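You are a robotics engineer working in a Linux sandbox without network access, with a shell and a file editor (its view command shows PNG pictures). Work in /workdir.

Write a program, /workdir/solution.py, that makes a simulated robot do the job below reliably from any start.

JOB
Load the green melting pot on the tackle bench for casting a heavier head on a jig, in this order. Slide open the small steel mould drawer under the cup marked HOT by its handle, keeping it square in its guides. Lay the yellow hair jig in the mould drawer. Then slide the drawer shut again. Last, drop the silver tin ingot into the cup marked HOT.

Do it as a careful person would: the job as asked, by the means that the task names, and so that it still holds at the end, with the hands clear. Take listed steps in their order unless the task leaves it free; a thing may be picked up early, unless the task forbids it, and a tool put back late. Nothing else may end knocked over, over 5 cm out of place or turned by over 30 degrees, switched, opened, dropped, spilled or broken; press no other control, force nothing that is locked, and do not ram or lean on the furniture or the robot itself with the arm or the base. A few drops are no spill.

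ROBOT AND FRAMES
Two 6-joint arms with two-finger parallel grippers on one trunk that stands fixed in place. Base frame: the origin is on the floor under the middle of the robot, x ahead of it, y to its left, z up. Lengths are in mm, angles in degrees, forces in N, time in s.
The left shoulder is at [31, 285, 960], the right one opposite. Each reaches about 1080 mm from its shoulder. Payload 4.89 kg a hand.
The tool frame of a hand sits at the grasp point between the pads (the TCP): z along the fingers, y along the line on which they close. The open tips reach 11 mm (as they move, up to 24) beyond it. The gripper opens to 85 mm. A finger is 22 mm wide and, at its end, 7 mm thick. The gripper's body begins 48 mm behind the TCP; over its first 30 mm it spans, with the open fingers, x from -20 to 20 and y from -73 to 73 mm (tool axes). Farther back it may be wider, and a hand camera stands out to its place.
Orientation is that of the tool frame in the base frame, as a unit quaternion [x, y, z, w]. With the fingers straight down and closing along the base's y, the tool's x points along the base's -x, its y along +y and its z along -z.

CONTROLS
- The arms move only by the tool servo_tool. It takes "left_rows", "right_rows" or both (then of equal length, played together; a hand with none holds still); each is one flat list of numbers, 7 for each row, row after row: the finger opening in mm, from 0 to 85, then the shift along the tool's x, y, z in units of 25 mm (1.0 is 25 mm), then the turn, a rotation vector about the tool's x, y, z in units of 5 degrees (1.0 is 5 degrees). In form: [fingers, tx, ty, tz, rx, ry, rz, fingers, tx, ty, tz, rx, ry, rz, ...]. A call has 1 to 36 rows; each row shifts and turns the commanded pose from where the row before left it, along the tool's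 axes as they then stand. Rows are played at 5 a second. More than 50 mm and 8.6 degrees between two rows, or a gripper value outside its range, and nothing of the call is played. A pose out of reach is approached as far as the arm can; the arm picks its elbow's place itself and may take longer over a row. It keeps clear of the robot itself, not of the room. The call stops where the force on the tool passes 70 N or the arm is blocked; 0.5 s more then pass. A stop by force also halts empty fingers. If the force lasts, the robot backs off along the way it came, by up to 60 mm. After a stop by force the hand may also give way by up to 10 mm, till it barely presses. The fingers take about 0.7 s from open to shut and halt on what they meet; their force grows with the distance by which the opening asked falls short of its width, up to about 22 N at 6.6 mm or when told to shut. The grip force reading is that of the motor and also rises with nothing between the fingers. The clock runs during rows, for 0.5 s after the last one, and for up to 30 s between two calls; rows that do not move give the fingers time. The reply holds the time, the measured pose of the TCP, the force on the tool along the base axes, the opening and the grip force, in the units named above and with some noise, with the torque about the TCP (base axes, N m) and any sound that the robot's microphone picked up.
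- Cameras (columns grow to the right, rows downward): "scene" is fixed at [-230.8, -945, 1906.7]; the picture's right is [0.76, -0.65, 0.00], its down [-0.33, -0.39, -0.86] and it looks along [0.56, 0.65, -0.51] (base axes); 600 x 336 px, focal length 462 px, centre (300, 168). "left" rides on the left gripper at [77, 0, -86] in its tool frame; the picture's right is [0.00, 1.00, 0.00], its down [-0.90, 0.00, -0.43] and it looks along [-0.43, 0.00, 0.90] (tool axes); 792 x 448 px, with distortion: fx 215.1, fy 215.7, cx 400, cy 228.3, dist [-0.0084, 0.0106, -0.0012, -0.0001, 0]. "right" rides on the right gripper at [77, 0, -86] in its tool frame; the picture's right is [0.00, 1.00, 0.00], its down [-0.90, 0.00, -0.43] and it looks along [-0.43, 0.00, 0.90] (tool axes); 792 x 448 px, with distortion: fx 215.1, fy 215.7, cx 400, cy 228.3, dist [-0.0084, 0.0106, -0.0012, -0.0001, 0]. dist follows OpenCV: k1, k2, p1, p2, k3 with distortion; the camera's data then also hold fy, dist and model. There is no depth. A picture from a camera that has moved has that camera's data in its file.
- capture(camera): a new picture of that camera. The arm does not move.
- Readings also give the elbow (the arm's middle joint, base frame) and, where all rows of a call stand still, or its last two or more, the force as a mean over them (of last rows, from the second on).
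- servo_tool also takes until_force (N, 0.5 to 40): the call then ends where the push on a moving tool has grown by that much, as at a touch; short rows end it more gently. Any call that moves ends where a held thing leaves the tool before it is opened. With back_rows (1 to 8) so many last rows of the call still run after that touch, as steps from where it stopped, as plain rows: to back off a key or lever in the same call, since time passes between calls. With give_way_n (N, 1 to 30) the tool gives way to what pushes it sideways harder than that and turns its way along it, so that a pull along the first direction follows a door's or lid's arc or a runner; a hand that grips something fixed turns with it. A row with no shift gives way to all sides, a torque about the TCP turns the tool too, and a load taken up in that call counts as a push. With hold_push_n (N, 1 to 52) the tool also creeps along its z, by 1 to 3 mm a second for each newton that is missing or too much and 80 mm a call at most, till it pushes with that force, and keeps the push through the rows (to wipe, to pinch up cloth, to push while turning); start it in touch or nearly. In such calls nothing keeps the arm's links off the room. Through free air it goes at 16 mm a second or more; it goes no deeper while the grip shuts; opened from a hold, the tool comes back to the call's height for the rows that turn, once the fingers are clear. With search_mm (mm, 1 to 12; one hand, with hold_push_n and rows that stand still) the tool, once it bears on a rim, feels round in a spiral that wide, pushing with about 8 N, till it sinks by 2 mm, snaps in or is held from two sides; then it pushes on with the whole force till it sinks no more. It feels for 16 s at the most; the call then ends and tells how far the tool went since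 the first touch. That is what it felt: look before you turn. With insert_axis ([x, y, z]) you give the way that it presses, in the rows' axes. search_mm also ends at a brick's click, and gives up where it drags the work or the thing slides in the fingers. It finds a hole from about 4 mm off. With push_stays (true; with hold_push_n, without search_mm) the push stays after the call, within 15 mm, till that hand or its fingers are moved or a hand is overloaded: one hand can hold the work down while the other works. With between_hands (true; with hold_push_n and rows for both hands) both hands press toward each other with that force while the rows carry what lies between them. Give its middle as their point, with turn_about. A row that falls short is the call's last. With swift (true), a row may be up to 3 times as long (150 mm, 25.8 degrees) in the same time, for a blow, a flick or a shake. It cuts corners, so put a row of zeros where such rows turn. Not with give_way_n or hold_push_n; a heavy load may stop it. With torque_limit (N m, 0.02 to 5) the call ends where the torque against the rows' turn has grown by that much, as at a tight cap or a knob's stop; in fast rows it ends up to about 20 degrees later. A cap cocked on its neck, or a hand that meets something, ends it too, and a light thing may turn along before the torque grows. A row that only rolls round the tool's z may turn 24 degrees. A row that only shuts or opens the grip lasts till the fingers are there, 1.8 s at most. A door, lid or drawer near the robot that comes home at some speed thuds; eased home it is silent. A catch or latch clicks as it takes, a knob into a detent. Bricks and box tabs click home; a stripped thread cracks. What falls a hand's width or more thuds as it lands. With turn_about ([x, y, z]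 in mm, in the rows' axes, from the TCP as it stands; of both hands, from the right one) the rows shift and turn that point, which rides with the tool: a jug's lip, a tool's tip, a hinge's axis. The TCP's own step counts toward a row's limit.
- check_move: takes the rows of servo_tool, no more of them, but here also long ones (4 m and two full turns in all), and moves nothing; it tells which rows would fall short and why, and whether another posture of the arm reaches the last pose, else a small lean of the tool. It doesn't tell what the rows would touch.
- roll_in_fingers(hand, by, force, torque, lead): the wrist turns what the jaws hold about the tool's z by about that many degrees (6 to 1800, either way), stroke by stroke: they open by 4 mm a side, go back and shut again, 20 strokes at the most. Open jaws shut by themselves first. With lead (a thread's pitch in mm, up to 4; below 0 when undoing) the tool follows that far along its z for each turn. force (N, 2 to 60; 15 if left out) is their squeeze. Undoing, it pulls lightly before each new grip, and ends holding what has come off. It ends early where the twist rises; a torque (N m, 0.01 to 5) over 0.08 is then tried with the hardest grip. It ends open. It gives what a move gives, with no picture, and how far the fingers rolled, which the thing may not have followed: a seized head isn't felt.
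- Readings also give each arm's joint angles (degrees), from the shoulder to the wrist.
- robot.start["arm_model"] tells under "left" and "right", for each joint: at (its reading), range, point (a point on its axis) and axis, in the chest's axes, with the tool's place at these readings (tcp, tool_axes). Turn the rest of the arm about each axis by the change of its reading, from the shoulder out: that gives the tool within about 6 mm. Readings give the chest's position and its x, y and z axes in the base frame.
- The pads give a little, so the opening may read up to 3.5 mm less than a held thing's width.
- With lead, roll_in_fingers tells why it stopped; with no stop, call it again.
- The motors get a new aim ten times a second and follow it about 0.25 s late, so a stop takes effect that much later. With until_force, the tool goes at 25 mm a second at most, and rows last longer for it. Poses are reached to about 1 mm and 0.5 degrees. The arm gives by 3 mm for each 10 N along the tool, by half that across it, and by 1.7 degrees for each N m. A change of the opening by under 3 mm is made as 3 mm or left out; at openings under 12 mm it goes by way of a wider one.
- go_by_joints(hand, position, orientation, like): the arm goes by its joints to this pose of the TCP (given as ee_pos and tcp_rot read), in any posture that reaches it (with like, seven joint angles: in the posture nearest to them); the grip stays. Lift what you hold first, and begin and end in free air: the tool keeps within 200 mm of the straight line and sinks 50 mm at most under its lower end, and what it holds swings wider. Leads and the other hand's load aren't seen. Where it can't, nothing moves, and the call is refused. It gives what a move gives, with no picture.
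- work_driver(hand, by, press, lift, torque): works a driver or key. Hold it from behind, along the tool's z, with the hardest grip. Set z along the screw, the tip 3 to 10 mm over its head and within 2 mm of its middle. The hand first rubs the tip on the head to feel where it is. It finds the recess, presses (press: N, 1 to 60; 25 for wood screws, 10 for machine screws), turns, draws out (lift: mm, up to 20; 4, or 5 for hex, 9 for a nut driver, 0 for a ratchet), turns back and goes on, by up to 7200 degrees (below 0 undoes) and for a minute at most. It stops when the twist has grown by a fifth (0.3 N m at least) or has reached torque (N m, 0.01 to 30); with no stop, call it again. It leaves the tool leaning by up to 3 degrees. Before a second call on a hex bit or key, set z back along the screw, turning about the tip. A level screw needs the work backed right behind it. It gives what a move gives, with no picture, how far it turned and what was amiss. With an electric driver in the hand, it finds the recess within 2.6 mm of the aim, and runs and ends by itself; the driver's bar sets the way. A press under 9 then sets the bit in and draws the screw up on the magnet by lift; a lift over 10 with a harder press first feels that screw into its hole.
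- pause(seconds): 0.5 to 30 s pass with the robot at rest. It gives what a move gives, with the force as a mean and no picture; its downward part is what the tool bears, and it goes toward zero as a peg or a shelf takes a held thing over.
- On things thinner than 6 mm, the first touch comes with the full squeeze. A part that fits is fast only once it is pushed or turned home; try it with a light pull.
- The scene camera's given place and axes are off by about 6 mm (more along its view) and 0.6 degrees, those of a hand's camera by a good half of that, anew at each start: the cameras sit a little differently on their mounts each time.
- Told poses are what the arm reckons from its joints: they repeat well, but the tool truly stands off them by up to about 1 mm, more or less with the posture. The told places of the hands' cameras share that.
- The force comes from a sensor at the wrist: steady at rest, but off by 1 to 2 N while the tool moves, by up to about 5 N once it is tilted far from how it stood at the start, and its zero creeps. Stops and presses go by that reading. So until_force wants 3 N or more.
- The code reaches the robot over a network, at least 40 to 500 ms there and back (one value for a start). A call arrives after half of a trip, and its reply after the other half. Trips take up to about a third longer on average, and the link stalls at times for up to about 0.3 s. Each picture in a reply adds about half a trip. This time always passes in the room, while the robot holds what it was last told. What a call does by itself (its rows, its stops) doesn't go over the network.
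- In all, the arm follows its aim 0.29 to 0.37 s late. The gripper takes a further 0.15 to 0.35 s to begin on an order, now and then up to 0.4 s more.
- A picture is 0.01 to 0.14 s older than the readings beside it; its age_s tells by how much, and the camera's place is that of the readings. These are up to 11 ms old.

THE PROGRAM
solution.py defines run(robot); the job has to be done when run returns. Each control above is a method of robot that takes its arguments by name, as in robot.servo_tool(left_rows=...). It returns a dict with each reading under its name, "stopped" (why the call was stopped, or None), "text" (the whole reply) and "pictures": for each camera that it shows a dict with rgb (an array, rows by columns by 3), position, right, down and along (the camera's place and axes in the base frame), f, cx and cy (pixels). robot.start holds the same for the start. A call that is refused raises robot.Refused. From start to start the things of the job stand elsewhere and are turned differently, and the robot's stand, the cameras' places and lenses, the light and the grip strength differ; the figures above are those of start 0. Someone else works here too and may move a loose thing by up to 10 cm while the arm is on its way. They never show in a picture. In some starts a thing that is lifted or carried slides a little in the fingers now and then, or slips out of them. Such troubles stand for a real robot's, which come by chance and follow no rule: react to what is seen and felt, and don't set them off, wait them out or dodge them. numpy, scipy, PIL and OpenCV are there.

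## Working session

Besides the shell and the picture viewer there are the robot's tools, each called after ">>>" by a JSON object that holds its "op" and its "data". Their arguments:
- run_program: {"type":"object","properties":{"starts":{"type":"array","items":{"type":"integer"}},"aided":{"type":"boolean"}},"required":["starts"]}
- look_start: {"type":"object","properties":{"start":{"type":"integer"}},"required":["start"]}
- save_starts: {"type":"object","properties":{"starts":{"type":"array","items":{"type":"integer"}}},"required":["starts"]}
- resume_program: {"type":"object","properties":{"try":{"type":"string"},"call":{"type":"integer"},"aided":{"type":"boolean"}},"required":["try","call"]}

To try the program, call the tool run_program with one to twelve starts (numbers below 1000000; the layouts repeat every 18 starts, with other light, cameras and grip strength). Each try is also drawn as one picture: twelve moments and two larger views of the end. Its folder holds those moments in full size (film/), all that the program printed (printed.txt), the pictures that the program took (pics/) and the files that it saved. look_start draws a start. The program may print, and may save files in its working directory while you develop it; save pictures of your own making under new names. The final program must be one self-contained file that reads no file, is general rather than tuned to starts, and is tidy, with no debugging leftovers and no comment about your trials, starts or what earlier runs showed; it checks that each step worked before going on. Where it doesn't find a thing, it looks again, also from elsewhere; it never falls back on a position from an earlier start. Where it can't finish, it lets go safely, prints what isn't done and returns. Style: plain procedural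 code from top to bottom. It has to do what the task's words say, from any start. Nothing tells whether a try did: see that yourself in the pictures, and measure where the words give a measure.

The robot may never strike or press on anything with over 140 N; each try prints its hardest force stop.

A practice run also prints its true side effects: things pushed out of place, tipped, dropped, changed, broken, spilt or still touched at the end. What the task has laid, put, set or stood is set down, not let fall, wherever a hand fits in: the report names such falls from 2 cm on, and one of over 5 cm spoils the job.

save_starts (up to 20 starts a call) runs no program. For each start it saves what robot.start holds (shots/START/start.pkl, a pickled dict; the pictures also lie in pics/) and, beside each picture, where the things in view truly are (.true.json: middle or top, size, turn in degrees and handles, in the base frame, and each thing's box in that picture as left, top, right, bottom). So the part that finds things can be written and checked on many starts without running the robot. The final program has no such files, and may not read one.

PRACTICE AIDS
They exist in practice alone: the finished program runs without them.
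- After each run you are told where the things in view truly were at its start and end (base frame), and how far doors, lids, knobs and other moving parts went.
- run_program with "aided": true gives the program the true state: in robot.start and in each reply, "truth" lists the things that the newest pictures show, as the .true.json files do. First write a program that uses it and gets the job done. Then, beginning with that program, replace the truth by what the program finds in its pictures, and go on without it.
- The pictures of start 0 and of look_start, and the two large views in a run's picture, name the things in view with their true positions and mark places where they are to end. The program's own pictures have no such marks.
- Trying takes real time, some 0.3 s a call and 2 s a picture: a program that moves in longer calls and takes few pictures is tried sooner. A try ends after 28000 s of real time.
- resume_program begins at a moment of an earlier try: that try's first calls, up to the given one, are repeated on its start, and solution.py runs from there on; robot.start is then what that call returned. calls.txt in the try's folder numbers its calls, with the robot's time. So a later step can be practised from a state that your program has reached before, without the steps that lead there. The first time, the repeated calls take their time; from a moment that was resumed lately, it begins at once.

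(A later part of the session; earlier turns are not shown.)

>>> {"op": "run_program", "data": {"starts": [9], "aided": true}}

```text
start 9: the program ran to its end; ended at 204 s after 102 calls; force stops 0; side effects: none; picture: runs/007_start9/film.png
truly, at the start (base frame, mm): sinker mould slide middle [723.0, 50.0, 886.0], slid to 0.0 (shut 0.0, open 109.0); hair jig middle [513.0, 47.0, 867.0], turned 56.0 degrees; tin ingot middle [581.0, -105.0, 868.0], turned 136.0 degrees; melting pot middle [766.0, 5.0, 943.0], turned 90.0 degrees
truly, at the end (base frame, mm): sinker mould slide middle [723.0, 50.0, 886.0], slid to 0.0 (shut 0.0, open 109.0); melting pot middle [766.0, 5.0, 943.0], turned 90.0 degrees; pot of red paint middle [457.0, -460.0, 885.0], turned -90.0 degrees
truly, parts that move: sinker mould slide slides from 0 (shut) to 109 (open) mm: 0 at the start, 0 to 108.8 on the way, 0 at the end; pour lever turns from 0 (shut) to 22 (open) degrees: -0 at the start, -0 to -0 on the way, -0 at the end; melting pot dial turns from 0 (shut) to 200 (open) degrees: 0 at the start, 0 to 0 on the way, 0 at the end; curing box door turns from 0 (shut) to 110 (open) degrees: 0 at the start, 0 to 0 on the way, 0 at the end; midges drawer slides from 0 (shut) to 93 (open) mm: 0 at the start, 0 to 0 on the way, 0 at the end; curing start button slides from 0 (shut) to 4 (open) mm: -0 at the start, -0 to -0 on the way, -0 at the end; leeches drawer slides from 0 (shut) to 93 (open) mm: 0 at the start, 0 to 0 on the way, 0 at the end; pike plugs drawer slides from 0 (shut) to 296 (open) mm: 0 at the start, 0 to 0 on the way, 0 at the end
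Done
```

```bash
cd /workdir/dev; wc -l *.py; cat p1_head.py p2_plan.py
```

```text
   31 aid.py
    6 aid_spot.py
   41 cam.py
   13 col.py
   41 lib0.py
   14 mont.py
   18 off1.py
   12 off2.py
   35 off3.py
   17 off4.py
  116 p1_head.py
  347 p2_plan.py
  170 p3_see.py
   94 p4_fit.py
  114 p6_move.py
  282 p7_steps.py
 1351 total
"""Load the melting pot: open the mould drawer, lay the jig in, shut it, drop the ingot in the cup.

The pot is found in the pictures first, and everything is then planned in its frame: the origin lies
on the bench under the middle of the shut drawer's handle, x points into the pot, y to its left and
z up. Lengths are in mm, angles in degrees, forces in N. A pose is a 4 x 4 matrix.
"""
from functools import lru_cache
from itertools import combinations, product
from types import SimpleNamespace

import cv2
import numpy as np
from scipy.ndimage import gaussian_filter1d
from scipy.optimize import least_squares, minimize
from scipy.spatial.distance import cdist
from scipy.spatial.transform import Rotation

# The pot and what stands round it. A box is (x from, x to, y from, y to, z from, z to).
HOUSING = (35, 195, -75, 75, 0, 74)
CONTROL_BOX = (30, 195, -165, -75, 0, 145)
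FIXED_BOXES = [
    HOUSING,
    CONTROL_BOX,
    (3, 30, -135, -105, 25, 55),          # dial
    (45, 65, 75, 93, 0, 4),               # front foot
    (160, 180, 75, 93, 0, 4),             # rear foot
    (25, 275, -500, -200, 0, 198),        # curing box
    (-12, 25, -398, -368, 25, 165),       # its handle
    (0, 445, -1500, -500, 0, 200),        # machines farther along the bench
    (160, 445, 205, 1300, -860, 1300),    # pantry shelf
    (270, 445, -40, 205, 430, 900),       # wall cabinet
    (400, 600, -1500, 205, 0, 1300),      # wall with its plugs
]
LEVER_RODS = [((164, 66, 74), (164, 70, 170), 7), ((164, 70, 170), (44, 75, 198), 5),
              ((38, 75, 199), (-10, 75, 200), 14)]
DISPLAY, DISPLAY_SIZE = np.array([30.0, -120.0, 95.0]), (77, 21)
LABEL, LABEL_SIZE = np.array([54.5, 0.0, 128.7]), (42, 17)
BENCH = (-245, 445, -1500, 170)
CUP_CENTRE, CUP_INSIDE, CUP_OUTSIDE, CUP_FLOOR, CUP_RIM = np.array([112.0, 0.0]), 52.8, 57.5, 82.0, 166.0

# The drawer as it stands when shut.
DRAWER_TRAVEL = 109.0
DRAWER_FRONT = (28, 38, -63, 63, 8, 61)
TRAY_WALLS = [(38, 148, 52, 56, 8, 29), (38, 148, -56, -52, 8, 29), (144, 148, -56, 56, 8, 29)]
TRAY_MIDDLE, TRAY_FLOOR = 91.0, 15.0
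HANDLE_HEIGHT, HANDLE_WIDTH = 36.0, 10.0
HANDLE_RODS = [((0, -38, 36), (0, 38, 36), 5), ((0, 38, 36), (28, 38, 36), 5),
               ((0, -38, 36), (28, -38, 36), 5)]

# The loose things: length, width, height; where along the length they are gripped; the range of
# the opening that holds them crosswise. The x of a thing runs along it, toward the head of the jig.
THINGS = {
    "jig": SimpleNamespace(size=(52, 18, 14), grip_at=12.0, slides=(0, 5, -5, -10), holds=(6, 20)),
    "ingot": SimpleNamespace(size=(64, 34, 16), grip_at=0.0, slides=(0, 8, -8, 15, -15, 22, -22), holds=(26, 38)),
}

# The robot.
SIDE = {"left": 1, "right": -1}
UPPER_ARM, FOREARM, WRIST_OFFSET, WRIST_LINK, TOOL_LENGTH = 425.0, 392.2, 134.0, 100.0, 242.0
CAMERA_PLACE, CAMERA_TILT = np.array([77.0, 0.0, -86.0]), 25.5
MOUNT_ERROR = np.array([3.0, 3.0, 3.0, 0.35, 0.35, 0.35])
FINGERS_DOWN = np.diag([-1.0, 1.0, -1.0])
WIDE_OPEN, HANDLE_GAP = 85.0, 20.0
HOVER = 90.0


class CannotFinish(Exception):
    """A step cannot be done; the message says why."""


# ---------------------------------------------------------------------------------------------
# Poses
# ---------------------------------------------------------------------------------------------

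def turn(axis, degrees):
    return Rotation.from_euler(axis, degrees, degrees=True).as_matrix()


def pose_at(point, axes=np.eye(3)):
    pose = np.eye(4)
    pose[:3, :3], pose[:3, 3] = axes, point
    return pose


def carry(pose, points):
    """The points of a pose's own frame, in the frame that the pose is given in."""
    return np.asarray(points, float) @ np.swapaxes(pose[..., :3, :3], -1, -2) + pose[..., None, :3, 3]


def shifted(pose, shift):
    return pose_at(pose[:3, 3] + shift, pose[:3, :3])


def drawn_back(pose, distance):
    return shifted(pose, -distance * pose[:3, 2])


def tool_axes(twist, lean=0.0, heading=0.0):
    """Fingers down, twisted about the vertical, then leaned so that they point toward the heading."""
    return turn("z", heading) @ turn("y", -lean) @ turn("z", twist - heading) @ FINGERS_DOWN


def yaw_of(pose):
    return np.degrees(np.arctan2(pose[1, 0], pose[0, 0]))


def apart(first, second):
    """The distance and the angle between two poses."""
    cosine = (np.trace(first[:3, :3].T @ second[:3, :3]) - 1) / 2
    return np.linalg.norm(first[:3, 3] - second[:3, 3]), np.degrees(np.arccos(np.clip(cosine, -1, 1)))


def length(vectors):
    return np.sqrt(np.einsum("...i,...i", vectors, vectors))


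# ---------------------------------------------------------------------------------------------
# Reach and clearance. The robot and the loose things are sets of balls, (x, y, z, radius) each.
# ---------------------------------------------------------------------------------------------

def tip_reach(gap):
    """How far the finger tips stand beyond the TCP at this opening."""
    return np.sqrt(57.5 ** 2 - (gap / 2 - 5.7) ** 2) - 33.0


@lru_cache
def hand_balls(gap):
    """The balls of a gripper in its tool frame: those of the two pads, and all the others."""
    half, tip = gap / 2, tip_reach(gap)
    joint, corner = np.array([half + 8, tip - 43]), np.array([half + 24, tip - 48])
    knuckle = np.array([56 + 0.07 * gap, -61 - 0.24 * gap])
    pads, body = [], []
    for side in (-1, 1):
        pads += [(x, side * (half + 3.5), tip - back, 3.5) for x in (-7.5, 0, 7.5) for back in (3.5, 12, 22, 33)]
        pads += [(x, side * (half + 7), tip - back, 5) for x in (-3, 3) for back in (11, 21, 31)]
        for start, end, count, x, radius in [(joint, corner, 3, 6, 8), (corner, knuckle, 5, 4, 8),
                                             (knuckle, (30, -84), 3, 4, 9), (joint, (13, -75), 4, 13.5, 6)]:
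            body += [(way * x, side * y, z, radius) for y, z in np.linspace(start, end, count) for way in (-1, 1)]
        body += [(0, side * 14, -68, 21), (0, side * 20, -88, 21), (81, side * 10, -97, 21),
                 (-44, side * 10, -92, 16), (-44, side * 10, -108, 16)]
    body += [(45, 0, -118, 8), (60, 0, -110, 8)]
    body += [(28 * np.cos(a), 28 * np.sin(a), -110, 11) for a in np.arange(8) * np.pi / 4]
    body += [(0, 0, z, 40) for z in range(-130, -280, -20)]
    return np.array(pads), np.array(body)


def thing_balls(name, pose):
    long, wide, high = THINGS[name].size
    radius = high / 2
    grid = product(np.linspace(-1, 1, 5) * (long / 2 - radius), np.linspace(-1, 1, 3) * (wide / 2 - radius), [0])
    centres = carry(pose, list(grid))
    return np.column_stack([centres, np.full(len(centres), radius + 1)])


def arm_layout(job, hand, poses):
    """For tool poses: whether the arm reaches them with ease, the wrist's roll, and the arm's balls."""
    side = SIDE[hand]
    tool = job.pot @ poses
    along, shoulder = tool[:, :3, 2], np.array([60.0, 420.0 * side, 960.0])
    wrist = tool[:, :3, 3] - TOOL_LENGTH * along
    x, y, _ = (wrist - shoulder).T
    heading = np.arctan2(y, x) + side * np.arcsin(np.minimum(WRIST_OFFSET / np.hypot(x, y), 1))
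    ahead = np.stack([np.cos(heading), np.sin(heading), 0 * heading], 1)
    inward = side * np.cross(ahead, (0, 0, 1))
    link = side * np.cross(inward, along)
    link_size = length(link)
    link /= link_size[:, None]
    bend = wrist - WRIST_LINK * link
    forearm_end = bend - WRIST_OFFSET * inward
    out, up = np.sum((forearm_end - shoulder) * ahead, 1), forearm_end[:, 2] - shoulder[2]
    cosine = (out ** 2 + up ** 2 - UPPER_ARM ** 2 - FOREARM ** 2) / (2 * UPPER_ARM * FOREARM)
    flex = np.arccos(np.clip(cosine, -1, 1))
    rise = np.arctan2(out, up) - np.arctan2(FOREARM * np.sin(flex), UPPER_ARM + FOREARM * np.cos(flex))
    elbow = shoulder + UPPER_ARM * (np.sin(rise)[:, None] * ahead + np.cos(rise)[:, None] * (0, 0, 1))
    tool_x = tool[:, :3, 0]
    roll = np.degrees(np.arctan2(np.sum(np.cross(tool_x, link) * along, 1), -np.sum(link * tool_x, 1)))
    reached = ((flex > np.radians(16)) & (flex < np.radians(142)) & (np.abs(roll) < 165)
               & (link_size > 0.4) & (np.hypot(x, y) > 200))
    links = [(wrist, bend - 20 * link, 4, 50), (bend + 20 * inward, forearm_end - 20 * inward, 5, 50),
             (forearm_end, elbow, 9, 55), (elbow, elbow + 150 * inward, 3, 70)]
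    centres = np.concatenate([np.linspace(start, end, count, axis=1) for start, end, count, _ in links], 1)
    radii = np.concatenate([[radius] * count for _, _, count, radius in links])
    return reached, roll, carry(np.linalg.inv(job.pot), centres), radii


def box_distance(points, boxes):
    limits = np.array(boxes, np.float32)
    beyond = [np.maximum(limits[:, 2 * k, None] - points[:, k], points[:, k] - limits[:, 2 * k + 1, None])
              for k in range(3)]
    outside = np.sqrt(sum(np.maximum(part, 0) ** 2 for part in beyond))
    return np.where(outside > 0, outside, np.maximum.reduce(beyond)).min(0)


def rod_distance(points, rod):
    start, axis = np.array(rod[0], float), np.subtract(rod[1], rod[0])
    share = np.clip((points - start) @ axis / (axis @ axis), 0, 1)
    return length(points - start - share[:, None] * axis) - rod[2]


def ball_distance(points, balls):
    return (cdist(balls[:, :3], points) - balls[:, 3:]).min(0)


def room_distance(points, travel, handle=True):
    """How far the points are from the pot and the furniture, with the drawer that far open."""
    in_drawer = points + (travel, 0, 0)
    off_wall = np.abs(length(points[:, :2] - CUP_CENTRE) - (CUP_INSIDE + CUP_OUTSIDE) / 2)
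    parts = [box_distance(points, FIXED_BOXES), box_distance(in_drawer, [DRAWER_FRONT] + TRAY_WALLS),
             np.hypot(off_wall, np.maximum(points[:, 2] - CUP_RIM + 2, 0)) - (CUP_OUTSIDE - CUP_INSIDE) / 2]
    parts += [rod_distance(points, rod) for rod in LEVER_RODS]
    parts += [rod_distance(in_drawer, rod) for rod in HANDLE_RODS[0 if handle else 1:]]
    return np.min(parts, 0)


def clearance(job, hand, poses, gap, load=None, touching=None, travel=None):
    """The least room round the arm, its hand and its load over these poses; -inf if out of reach.

    `touching` names the thing or handle that is meant to lie between the pads. Pads and load may
    come down to the bench.
    """
    poses = np.array(poses)
    reached, roll, arm, arm_radii = arm_layout(job, hand, poses)
    if not reached.all() or np.any(np.abs(np.diff(roll)) > 90):
        return -np.inf
    low, body = hand_balls(round(gap))
    if load is not None:
        low = np.vstack([low, thing_balls(load.name, load.in_tool)])
    points = np.concatenate([carry(poses, low[:, :3]), carry(poses, body[:, :3]), arm], 1).reshape(-1, 3)
    radii = np.concatenate([low[:, 3], body[:, 3], arm_radii])
    may_sink = np.tile(10.0 * (np.arange(len(radii)) < len(low)), len(poses))
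    room = np.minimum(room_distance(points, job.travel if travel is None else travel, touching != "handle"),
                      points[:, 2] + may_sink)
    others = [thing_balls(name, pose) for name, pose in job.things.items() if name != touching]
    if job.hand == hand:
        idle = tool_pose(job, other_hand(hand))
        _, _, idle_arm, idle_radii = arm_layout(job, other_hand(hand), idle[None])
        others += [np.column_stack([idle_arm[0], idle_radii]),
                   np.column_stack([carry(idle, [(0, 0, -70), (0, 0, -170)]), (110, 70)])]
    if others:
        room = np.minimum(room, ball_distance(points, np.vstack(others)))
    return float((room - np.tile(radii, len(poses))).min())


def other_hand(hand):
    return "right" if hand == "left" else "left"


def tool_pose(job, hand):
    """The pose that a hand was last sent to, in the pot's frame."""
    return np.linalg.inv(job.pot) @ job.aim[hand]


def straight_way(job, hand, start, end, step, step_angle):
    """Evenly spaced poses after start up to end; the wrist rolls the way that its range allows."""
    change = start[:3, :3].T @ end[:3, :3]
    swing = np.cross((0, 0, 1), change[:, 2])
    swing *= np.arctan2(length(swing), change[2, 2]) / max(length(swing), 1e-9)
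    twist = yaw_of(Rotation.from_rotvec(swing).as_matrix().T @ change)
    roll = arm_layout(job, hand, np.array([start, end]))[1]
    twist += 360 * round((roll[1] - roll[0] - twist) / 360)
    angle = np.hypot(np.degrees(length(swing)), twist)
    count = int(np.ceil(max(apart(start, end)[0] / step, angle / step_angle, 1)))
    shares = np.arange(1, count + 1)[:, None] / count
    poses = np.tile(np.eye(4), (count, 1, 1))
    poses[:, :3, 3] = start[:3, 3] + shares * (end[:3, 3] - start[:3, 3])
    turns = Rotation.from_rotvec(shares * swing) * Rotation.from_rotvec(shares * (0, 0, twist), degrees=True)
    poses[:, :3, :3] = start[:3, :3] @ turns.as_matrix()
    return list(poses)


def best_option(options, room_of, least, enough, weight):
    """Of (cost, option) pairs, the one that is cheapest once a want of room is added to its cost."""
    best, best_cost = None, np.inf
    for cost, option in sorted(options, key=lambda pair: pair[0]):
        if cost >= best_cost:
            break
        room = room_of(option)
        cost += weight * max(enough - room, 0)
        if room >= least and cost < best_cost:
            best, best_cost = option, cost
    return best, best_cost


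def plan_route(job, hand, goal, gap):
    """The corners of a short way through free air to the goal, or None."""
    start = tool_pose(job, hand)

    def raised(pose, height):
        return shifted(pose, (0, 0, max(height - pose[2, 3], 0)))

    routes = [[goal]]
    for height in (70, 110, 160, 220, 270, 330):
        over_start, over_goal = raised(start, height), raised(goal, height)
        routes += [[over_start, goal], [over_goal, goal], [over_start, over_goal, goal]]
        for x, y in [(-70, 0), (-150, 0), (-70, 160), (-100, -130)]:
            before, after = (pose_at((x, y, height), end[:3, :3]) for end in (start, goal))
            routes += [[before, goal], [after, goal], [before, after, goal], [before, over_goal, goal]]

    def room_of(route):
        legs = zip([start] + route, route)
        return clearance(job, hand, [p for a, b in legs for p in straight_way(job, hand, a, b, 12, 5)], gap, job.load)

    def cost_of(route):
        return sum(apart(a, b)[0] + 20 for a, b in zip([start] + route, route))

    at_ends = min(max(clearance(job, hand, [end], gap, job.load), 0) for end in (start, goal))
    options = [(cost_of(route), route) for route in routes]
    return best_option(options, room_of, min(at_ends - 3, 6), min(at_ends, 25), 30)[0]


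def approach_poses(pose, distance):
    return [drawn_back(pose, back) for back in np.linspace(0, distance, 7)]


def effort(job, hand, pose):
    """A small cost for the turn that a hand needs to get to this pose."""
    roll = arm_layout(job, hand, np.array([tool_pose(job, hand), pose]))[1]
    return 0.01 * abs(roll[1] - roll[0]) + 0.01 * abs(roll[1])


def arm_heading(job, hand, point):
    """The direction from the shoulder to a point, in the pot's frame."""
    shoulder = carry(np.linalg.inv(job.pot), [(60, 420 * SIDE[hand], 960)])[0]
    return np.degrees(np.arctan2(point[1] - shoulder[1], point[0] - shoulder[0]))


def plan_handle(job, hand):
    """The grip on the shut drawer's handle that is clear over the whole travel, and its cost."""
    options = []
    for lean, twist in product((25, 30, 35, 45, 55), (90, -90)):
        axes = tool_axes(twist, lean)
        pose = drawn_back(pose_at((0, 0, HANDLE_HEIGHT), axes), 11)
        options.append((0.2 * abs(lean - 30) + (twist < 0), pose))

    def room_of(pose):
        return min(clearance(job, hand, approach_poses(shifted(pose, (-travel, 0, 0)), 70), HANDLE_GAP,
                             touching="handle", travel=travel) for travel in np.linspace(0, DRAWER_TRAVEL, 5))

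    return best_option(options, room_of, 2, 5, 2)


def grip_pose(name, lies, way):
    """The tool pose that brings the finger tips just over the ground, to either side of a thing."""
    thing = THINGS[name]
    heading = yaw_of(lies) + way.skew + 90 * way.lengthwise
    point = carry(lies, [(0, way.slide, 0) if way.lengthwise else (thing.grip_at + way.slide, 0, 0)])[0]
    tips_height = 2.0 + 11 * abs(np.sin(np.radians(way.lean)))
    beyond = (tips_height - thing.size[2] / 2) / np.cos(np.radians(way.lean))
    return drawn_back(pose_at(point, tool_axes(heading + way.twist, way.lean, heading)), tip_reach(way.across) + beyond)


def load_after(name, lies, way):
    """The thing as it will sit in the hand, once the pads have squared it up and centred it."""
    in_tool = np.linalg.inv(grip_pose(name, lies, way)) @ lies
    grip_point = (0, way.slide, 0) if way.lengthwise else (THINGS[name].grip_at + way.slide, 0, 0)
    squared = pose_at(grip_point, turn("z", way.skew)) @ pose_at(np.negative(grip_point))
    return SimpleNamespace(name=name, in_tool=in_tool @ squared, width=way.across)


def plan_grip(job, hand, name, plain, travel=None):
    """A way to grip a loose thing with room for the hand, and its cost. A plain one is square across it."""
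    thing, lies = THINGS[name], job.things[name]
    leans = (0, 10, -10, 20, -20, 30, -30)
    if plain:
        choices = product([False], leans, thing.slides[:3], [0])
    else:
        leans += (45, -45, 55, -55)
        choices = [*product([False], leans, thing.slides, (0, 10, -10, 20, -20)),
                   *product([True], leans, (0, 6, -6), (0, 10, -10))]
    efforts = {twist: effort(job, hand, pose_at(lies[:3, 3], tool_axes(yaw_of(lies) + twist)))
               for twist in (0, 90, 180, 270)}
    options = []
    for (lengthwise, lean, slide, skew), twist, spare in product(choices, (0, 180), (18, 10)):
        across = thing.size[0 if lengthwise else 1]
        way = SimpleNamespace(lengthwise=lengthwise, lean=lean, slide=slide, skew=skew, twist=twist,
                              across=across, gap=min(across + 0.4 * abs(skew) + spare, WIDE_OPEN))
        cost = 0.15 * abs(lean) + 0.4 * (abs(slide) + abs(skew) + 18 - spare) + 10 * lengthwise
        options.append((cost + efforts[twist + 90 * lengthwise], way))

    def room_of(way):
        pose = grip_pose(name, lies, way)
        room = clearance(job, hand, [pose], way.gap, touching=name, travel=travel)
        for gap, back in [(way.gap, HOVER), (way.across, 45)]:
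            if room > 0:
                room = min(room, clearance(job, hand, approach_poses(pose, back), gap, touching=name, travel=travel))
        if room > 0:
            balls = thing_balls(name, load_after(name, lies, way).in_tool)
            lifted = carry(np.array(approach_poses(pose, 45)[1:]), balls[:, :3]).reshape(-1, 3)
            if room_distance(lifted, job.travel if travel is None else travel).min() < balls[0, 3] - 3:
                return 0
        return room

    return best_option(options, room_of, 4 if plain else 1.5, 7, 3)


def plan_lay(job, hand, load, places):
    """The tool pose that lays the load on one of the (cost, point) places, and its cost."""
    options = []
    lean_in_hand = np.degrees(np.arctan2(load.in_tool[0, 2], -load.in_tool[2, 2]))
    for (cost, point), twist, lean in product(places, range(0, 360, 30), (0, 10, 20)):
        axes = tool_axes(twist, lean, arm_heading(job, hand, point)) @ turn("y", lean_in_hand)
        pose = pose_at(point - axes @ load.in_tool[:3, 3], axes)
        lowest = min(np.min(carry(pose, balls[:, :3])[:, 2] - balls[:, 3] + spare) for balls, spare in
                     [(thing_balls(load.name, load.in_tool), 1), (hand_balls(round(load.width))[0], 0)])
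        pose = shifted(pose, (0, 0, point[2] - lowest))
        options.append((cost + 0.5 * lean + effort(job, hand, pose), pose))

    def room_of(pose):
        return clearance(job, hand, approach_poses(pose, 70), min(load.width + 16, WIDE_OPEN), load)

    return best_option(options, room_of, 3, 10, 2)


def tray_places(travel):
    return [(0.2 * np.hypot(x, y), np.array([TRAY_MIDDLE - travel + x, y, TRAY_FLOOR]))
            for x, y in product((0, -10, -20), (0, -10, 10))]


def plan_drop(job, hand, load):
    """The tool pose that holds the load as deep in the cup as the hand can go, and its cost."""
    heading = arm_heading(job, hand, CUP_CENTRE)
    leans = [(0, 0)] + list(product((10, 20, 30, 40, 50), (heading, heading + 25, heading - 25)))
    options = []
    for (lean, toward), twist, depth in product(leans, range(0, 360, 15), (30, 24, 18, 12, 6, 0, -8, -16)):
        axes = tool_axes(twist, lean, toward)
        pose = pose_at((*CUP_CENTRE, CUP_RIM - depth) - axes @ load.in_tool[:3, 3], axes)
        options.append((0.5 * (30 - depth) + 0.15 * lean, pose))
    reached = arm_layout(job, hand, np.array([pose for _, pose in options]))[0]
    options = [(cost + effort(job, hand, pose), pose) for (cost, pose), ok in zip(options, reached) if ok]

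    def room_of(pose):
        return clearance(job, hand, approach_poses(pose, 70), load.width + 10, load)

    return best_option(options, room_of, 3, 7, 4)


def plan_look(job, hand, point, distance, facings=range(0, 360, 30), leans=(0, 15, 30)):
    """A pose from which the hand's camera has a free view of the point from that far away."""
    ahead = CAMERA_PLACE + distance * np.array([-np.sin(np.radians(12)), 0, np.cos(np.radians(12))])
    options = []
    for facing, lean in product(facings, leans):
        for heading in {facing, arm_heading(job, hand, point)} if lean else [facing]:
            axes = tool_axes(facing, lean, heading)
            pose = pose_at(point - axes @ ahead, axes)
            options.append((0.1 * abs(lean - leans[0]) + (heading != facing) + effort(job, hand, pose), pose))
    around = point + np.array([(0, 0, 0), (20, 0, 0), (-20, 0, 0), (0, 20, 0), (0, -20, 0)])
    around = around[room_distance(around, job.travel) > 2]

    def room_of(pose):
        in_view = line_is_free(job, around, carry(pose, [CAMERA_PLACE])[0])
        return min(clearance(job, hand, [pose], WIDE_OPEN), 30) - 18 * np.sum(~in_view) / max(len(around), 1)

    return best_option(options, room_of, 15, 30, 1)[0]


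def usual_load(name):
    """A thing as it lies between the pads after a plain grip from above."""
    thing = THINGS[name]
    _, wide, high = thing.size
    in_tool = pose_at((thing.grip_at, 0, tip_reach(wide) + 2 - high / 2), FINGERS_DOWN)
    return SimpleNamespace(name=name, in_tool=in_tool, width=wide)
```

```bash
cd /workdir/dev; cat p3_see.py p4_fit.py
```

```text
# ---------------------------------------------------------------------------------------------
# Pictures
# ---------------------------------------------------------------------------------------------

def make_view(camera, picture, gap):
    """A picture with its lens, its told pose in the base frame and the part that the fingers hide."""
    axes = Rotation.from_matrix(np.column_stack([picture[key] for key in ("right", "down", "along")]))
    view = SimpleNamespace(
        camera=camera, rgb=picture["rgb"].astype(np.float32), told=pose_at(picture["position"], axes.as_matrix()),
        focal=np.array([picture["f"], picture.get("fy", picture["f"])]),
        centre=np.array([picture["cx"], picture["cy"]]), dist=np.array(picture.get("dist", np.zeros(5)), float))
    view.covered = np.zeros(view.rgb.shape[:2], np.uint8)
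    if camera in SIDE:
        balls = np.vstack(hand_balls(round(gap)))
        balls = balls[balls[:, 2] > -90]
        pixels, depths = project(view, camera_in_tool(), balls[:, :3])
        for pixel, depth, radius in zip(pixels, depths, balls[:, 3]):
            if depth > 25:
                cv2.circle(view.covered, tuple(int(p) for p in pixel), int(view.focal[0] * (radius + 3) / depth), 1, -1)
    return view


def camera_in_tool():
    return pose_at(CAMERA_PLACE, turn("y", -CAMERA_TILT) @ turn("z", 90))


def nudge(numbers):
    """The pose for a shift and a rotation vector in degrees."""
    return pose_at(numbers[:3], Rotation.from_rotvec(numbers[3:], degrees=True).as_matrix())


def camera_pose(job, view):
    """Where the camera stood in the pot's frame, with the error of its mount taken out."""
    return np.linalg.inv(job.pot) @ view.told @ nudge(job.mount[view.camera])


def project(view, camera, points):
    """The pixels and the depths of points, for a camera pose given in the points' frame."""
    local = (np.asarray(points, float) - camera[:3, 3]) @ camera[:3, :3]
    x, y = np.moveaxis(np.clip(local[..., :2] / np.maximum(local[..., 2:], 1e-6), -3, 3), -1, 0)
    k1, k2, p1, p2, k3 = view.dist
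    r2 = x * x + y * y
    gain = 1 + r2 * (k1 + r2 * (k2 + r2 * k3))
    bent = np.stack([x * gain + 2 * p1 * x * y + p2 * (r2 + 2 * x * x),
                     y * gain + 2 * p2 * x * y + p1 * (r2 + 2 * y * y)], -1)
    return view.centre + view.focal * bent, local[..., 2]


def sight_line(view, camera, pixel):
    """The unit direction in which a pixel looks."""
    lens = np.array([[view.focal[0], 0, view.centre[0]], [0, view.focal[1], view.centre[1]], [0, 0, 1]])
    direction = camera[:3, :3] @ (*cv2.undistortPoints(np.array([[pixel]], float), lens, view.dist)[0, 0], 1)
    return direction / length(direction)


def sample(image, pixels, outside=0.0):
    """The image at a two-dimensional array of pixel places."""
    return cv2.remap(image, pixels.astype(np.float32), None, cv2.INTER_LINEAR, borderValue=(outside,) * 3)


def line_is_free(job, points, eye):
    """Whether nothing of the pot or the furniture stands between each point and the eye."""
    distance = length(eye - points)
    direction = (eye - points) / distance[:, None]
    gone, free = np.full(len(points), 4.0), np.ones(len(points), bool)
    going = np.arange(len(points))
    while len(going):
        room = room_distance(points[going] + gone[going, None] * direction[going], job.travel)
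        free[going] = room > 0
        gone[going] += np.maximum(room, 3)
        going = going[(room > 0) & (gone[going] < distance[going])]
    return free


def in_sight(job, view, points):
    camera = camera_pose(job, view)
    pixels, depths = project(view, camera, points)
    shown = (depths > 20) & (sample(view.covered.astype(np.float32), pixels[None], 1.0)[0] == 0)
    shown[shown] = line_is_free(job, points[shown], camera[:3, 3])
    return shown


def ramp(values, zero, one):
    return np.clip((values - zero) / (one - zero), 0, 1)


# ---------------------------------------------------------------------------------------------
# Finding the pot
# ---------------------------------------------------------------------------------------------

def colour_maps(view):
    """How much each pixel looks like the pot's paint, its display, its HOT label and bare wood."""
    red, green, blue = np.moveaxis(cv2.GaussianBlur(view.rgb, (0, 0), 1.2) + 4, -1, 0)
    maps = {"paint": ramp(green / red, 0.8, 0.95) * ramp(green / blue, 1.1, 1.25),
            "display": ramp(green - red, 15, 70) * ramp(green - blue, 10, 40) * ramp(blue / red, 0.8, 1.0),
            "label": ramp(green / red, 0.62, 0.48) * ramp(blue / green, 0.7, 0.85),
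            "wood": ramp(green / red, 0.78, 0.66) * ramp(blue / green, 0.75, 0.6)}
    return {name: cv2.GaussianBlur(image * (1 - view.covered), (0, 0), 2) for name, image in maps.items()}


def colour_marks():
    """Patches of the pot and the bench: colour, weight, outward normal and points."""
    def patch(xs, ys, zs):
        return np.array(list(product(xs, ys, zs)), float)

    depth = np.linspace(45, 180, 5)
    return [("paint", 1.0, (0, 0, 1), patch(depth, (-155, -120, -85), [145])),
            ("paint", 0.5, (-1, 0, 0), patch([30], (-155, -85), (12, 35, 58))),
            ("paint", 0.5, (0, -1, 0), patch(depth, [-165], (90, 130))),
            ("paint", 0.5, (0, 1, 0), patch(depth, [75], (15, 40, 60))),
            ("paint", 0.5, (0, 0, 1), patch((42, 52), (-60, -40, 40, 60), [74])),
            ("display", 1.5, (-1, 0, 0), patch([30], np.linspace(-145, -95, 5), [DISPLAY[2]])),
            ("label", 1.5, (-1, 0, 0), patch(LABEL[:1], (-14, 0, 14), LABEL[2:])),
            ("wood", 1.0, (0, 0, 1), patch((-15, -50), np.linspace(-170, 80, 6), [0]))]


def pot_pose(numbers):
    return pose_at(numbers[:3], turn("z", numbers[3]))


def likeness(views, maps, marks, pot):
    """How well the pictures bear out a pose of the pot."""
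    score = 0.0
    for view, colours in zip(views, maps):
        camera = np.linalg.inv(pot) @ view.told
        for colour, weight, normal, points in marks:
            toward = camera[:3, 3] - points[0]
            facing = ramp(toward @ normal / length(toward), 0.0, 0.2)
            score += weight * facing * sample(colours[colour], project(view, camera, points)[0][None]).mean()
    return score


def display_places(views, maps):
    """The points at which the sight lines to green lights in two pictures meet."""
    lines = []
    for view, colours in zip(views, maps):
        glow = cv2.GaussianBlur(colours["display"], (0, 0), 4)
        rows, columns = np.nonzero((glow == cv2.dilate(glow, np.ones((25, 25)))) & (glow > 0.03))
        for k in np.argsort(-glow[rows, columns])[:4]:
            lines.append((view.told[:3, 3], sight_line(view, view.told, (columns[k], rows[k]))))
    places = []
    for (eye_a, way_a), (eye_b, way_b) in combinations(lines, 2):
        far_a, far_b = np.linalg.lstsq(np.column_stack([way_a, -way_b]), eye_b - eye_a, rcond=None)[0]
        on_a, on_b = eye_a + far_a * way_a, eye_b + far_b * way_b
        place = (on_a + on_b) / 2
        if min(far_a, far_b) > 100 and length(on_a - on_b) < 45 and length(place - (0, 0, 960)) < 1400:
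            if all(length(place - other) > 15 for other in places):
                places.append(place)
    return places


def rough_pot(views):
    """The pot's pose to a centimetre or two, or None where the pictures do not show it."""
    maps, marks = [colour_maps(view) for view in views], colour_marks()
    guesses = [np.append(place - turn("z", yaw) @ DISPLAY, yaw)
               for place in display_places(views, maps) for yaw in range(-180, 180, 10)]
    if not guesses:
        return None

    def unlikeness(numbers):
        return -likeness(views, maps, marks, pot_pose(numbers))

    fits = [minimize(unlikeness, guess, method="Nelder-Mead",
                     options={"initial_simplex": guess + np.vstack([np.zeros(4), np.diag([15, 15, 15, 5])]),
                              "xatol": 0.5, "fatol": 0.01})
            for guess in sorted(guesses, key=unlikeness)[:3]]
    best = min(fits, key=lambda fit: fit.fun)
    return pot_pose(best.x) if -best.fun > 5 else None


def edge_samples(start, end):
    start, end = np.array(start, float), np.array(end, float)
    count = int(length(end - start) / 8) + 1
    return start + (np.arange(count)[:, None] + 0.5) / count * (end - start), (end - start) / length(end - start)


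def box_outline(box, eye):
    """The edges that bound a box as seen from the eye, each with the way into the box."""
    limits, axes = np.reshape(box, (3, 2)).astype(float), np.eye(3)
    edges = []
    for along, side_a, side_b in product(range(3), (0, 1), (0, 1)):
        a, b = (along + 1) % 3, (along + 2) % 3
        corner = axes[a] * limits[a, side_a] + axes[b] * limits[b, side_b]
        normals = np.array([axes[a] * (2 * side_a - 1), axes[b] * (2 * side_b - 1)])
        if np.prod(normals @ (eye - corner)) < 0:
            ends = [corner + axes[along] * limit for limit in limits[along] + (4, -4)]
            edges.append((*ends, -normals.sum(0)))
    return edges


def panel_outline(middle, wide, high, eye):
    """The edges of a flat panel that faces the front, if the eye is well before it."""
    if middle[0] - eye[0] < 0.4 * length(eye - middle):
        return []
    half_y, half_z = np.array([0, wide / 2, 0]), np.array([0, 0, high / 2])
    return [(middle + side * out - 0.9 * run, middle + side * out + 0.9 * run, -side * out)
            for out, run in [(half_y, half_z), (half_z, half_y)] for side in (-1, 1)]


def pot_edges(eye):
    """Edges of the pot as (start, end, inward, colour weights that give more on the inward side)."""
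    greener, brighter = np.array([-1.0, 1.0, 0.0]), np.array([0.2, 0.3, 0.2])
    edges = [(*edge, greener) for edge in box_outline(CONTROL_BOX, eye) + box_outline(HOUSING, eye)]
    edges += [(*edge, greener) for edge in panel_outline(DISPLAY, *DISPLAY_SIZE, eye)]
    edges += [(*edge, -greener) for edge in panel_outline(LABEL, *LABEL_SIZE, eye)]
    if eye[2] > CUP_RIM + 60:
        ways = [np.array([np.cos(a), np.sin(a), 0]) for a in np.linspace(0, 2 * np.pi, 49)]
        for way, following in zip(ways, ways[1:]):
            edges.append(((*CUP_CENTRE, CUP_RIM) + CUP_INSIDE * way, (*CUP_CENTRE, CUP_RIM) + CUP_INSIDE * following,
                          way, brighter))
    return edges


def match_edges(job, view, edges, reach):
    """Points on the edges, their normals in the picture and the pixels at which they are seen."""
    camera = camera_pose(job, view)
    rows = [(point, run, inward / length(inward), colour) for start, end, inward, colour in edges
            for points, run in [edge_samples(start, end)] for point in points]
    points, runs, inwards, colours = (np.array(column) for column in zip(*rows))
    pixels = project(view, camera, points)[0]
    tangents = project(view, camera, points + runs)[0] - pixels
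    tangents /= np.maximum(length(tangents), 1e-9)[:, None]
    normals = tangents[:, ::-1] * (1, -1)
    normals *= np.sign(np.sum(normals * (project(view, camera, points + inwards)[0] - pixels), 1))[:, None]
    offsets = np.arange(-reach - 2, reach + 2.1, 0.5)
    across = pixels[:, None] + offsets[:, None] * normals[:, None]
    profiles = sum(sample(view.rgb, across + k * tangents[:, None]) for k in (-2, -1, 0, 1, 2)) / 5
    slopes = gaussian_filter1d(np.einsum("ijk,ik->ij", profiles, colours), 1.6, order=1)[:, 3:-3] * 2
    offsets = offsets[3:-3]
    peaks = np.argmax((slopes * np.exp(-0.5 * (offsets / reach) ** 2))[:, 1:-1], 1) + 1
    before, at, after = (slopes[np.arange(len(peaks)), peaks + k] for k in (-1, 0, 1))
    moved = offsets[peaks] + 0.25 * np.clip((after - before) / np.maximum(2 * at - before - after, 1e-6), -2, 2)
    shown = in_sight(job, view, points)
    good = shown & (at > 3.5) & (2 * at > before + after)
    return points[good], normals[good], (pixels + moved[:, None] * normals)[good], shown.sum()


def fit_pot(job, views, reaches):
    """Set the pot's pose and the cameras' mounts so that the pot's edges fall on those in the pictures.

    Gives the share of the edge points in sight that were found where they belong.
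    """
    hands = sorted({view.camera for view in views})
    for reach in reaches:
        matches = [match_edges(job, view, pot_edges(camera_pose(job, view)[:3, 3]), reach) for view in views]
        first_pot = job.pot

        def misses(numbers):
            job.pot = first_pot @ pot_pose(numbers[:4])
            job.mount.update(zip(hands, numbers[4:].reshape(-1, 6)))
            return np.concatenate([np.sum((project(view, camera_pose(job, view), points)[0] - seen) * normals, 1)
                                   for view, (points, normals, seen, _) in zip(views, matches)])

        def residuals(numbers):
            off, scale = misses(numbers), reach / 4
            mounts = numbers[4:].reshape(-1, 6) / MOUNT_ERROR
            return np.concatenate([np.sign(off) * scale * np.sqrt(np.log1p((off / scale) ** 2)),
                                   2 * mounts.ravel(), numbers[:4] / 50])

        start = np.concatenate([np.zeros(4)] + [job.mount[hand] for hand in hands])
        off = misses(least_squares(residuals, start, max_nfev=15).x)
    return np.sum(np.abs(off) < 1.5) / max(sum(match[3] for match in matches), 100)
```

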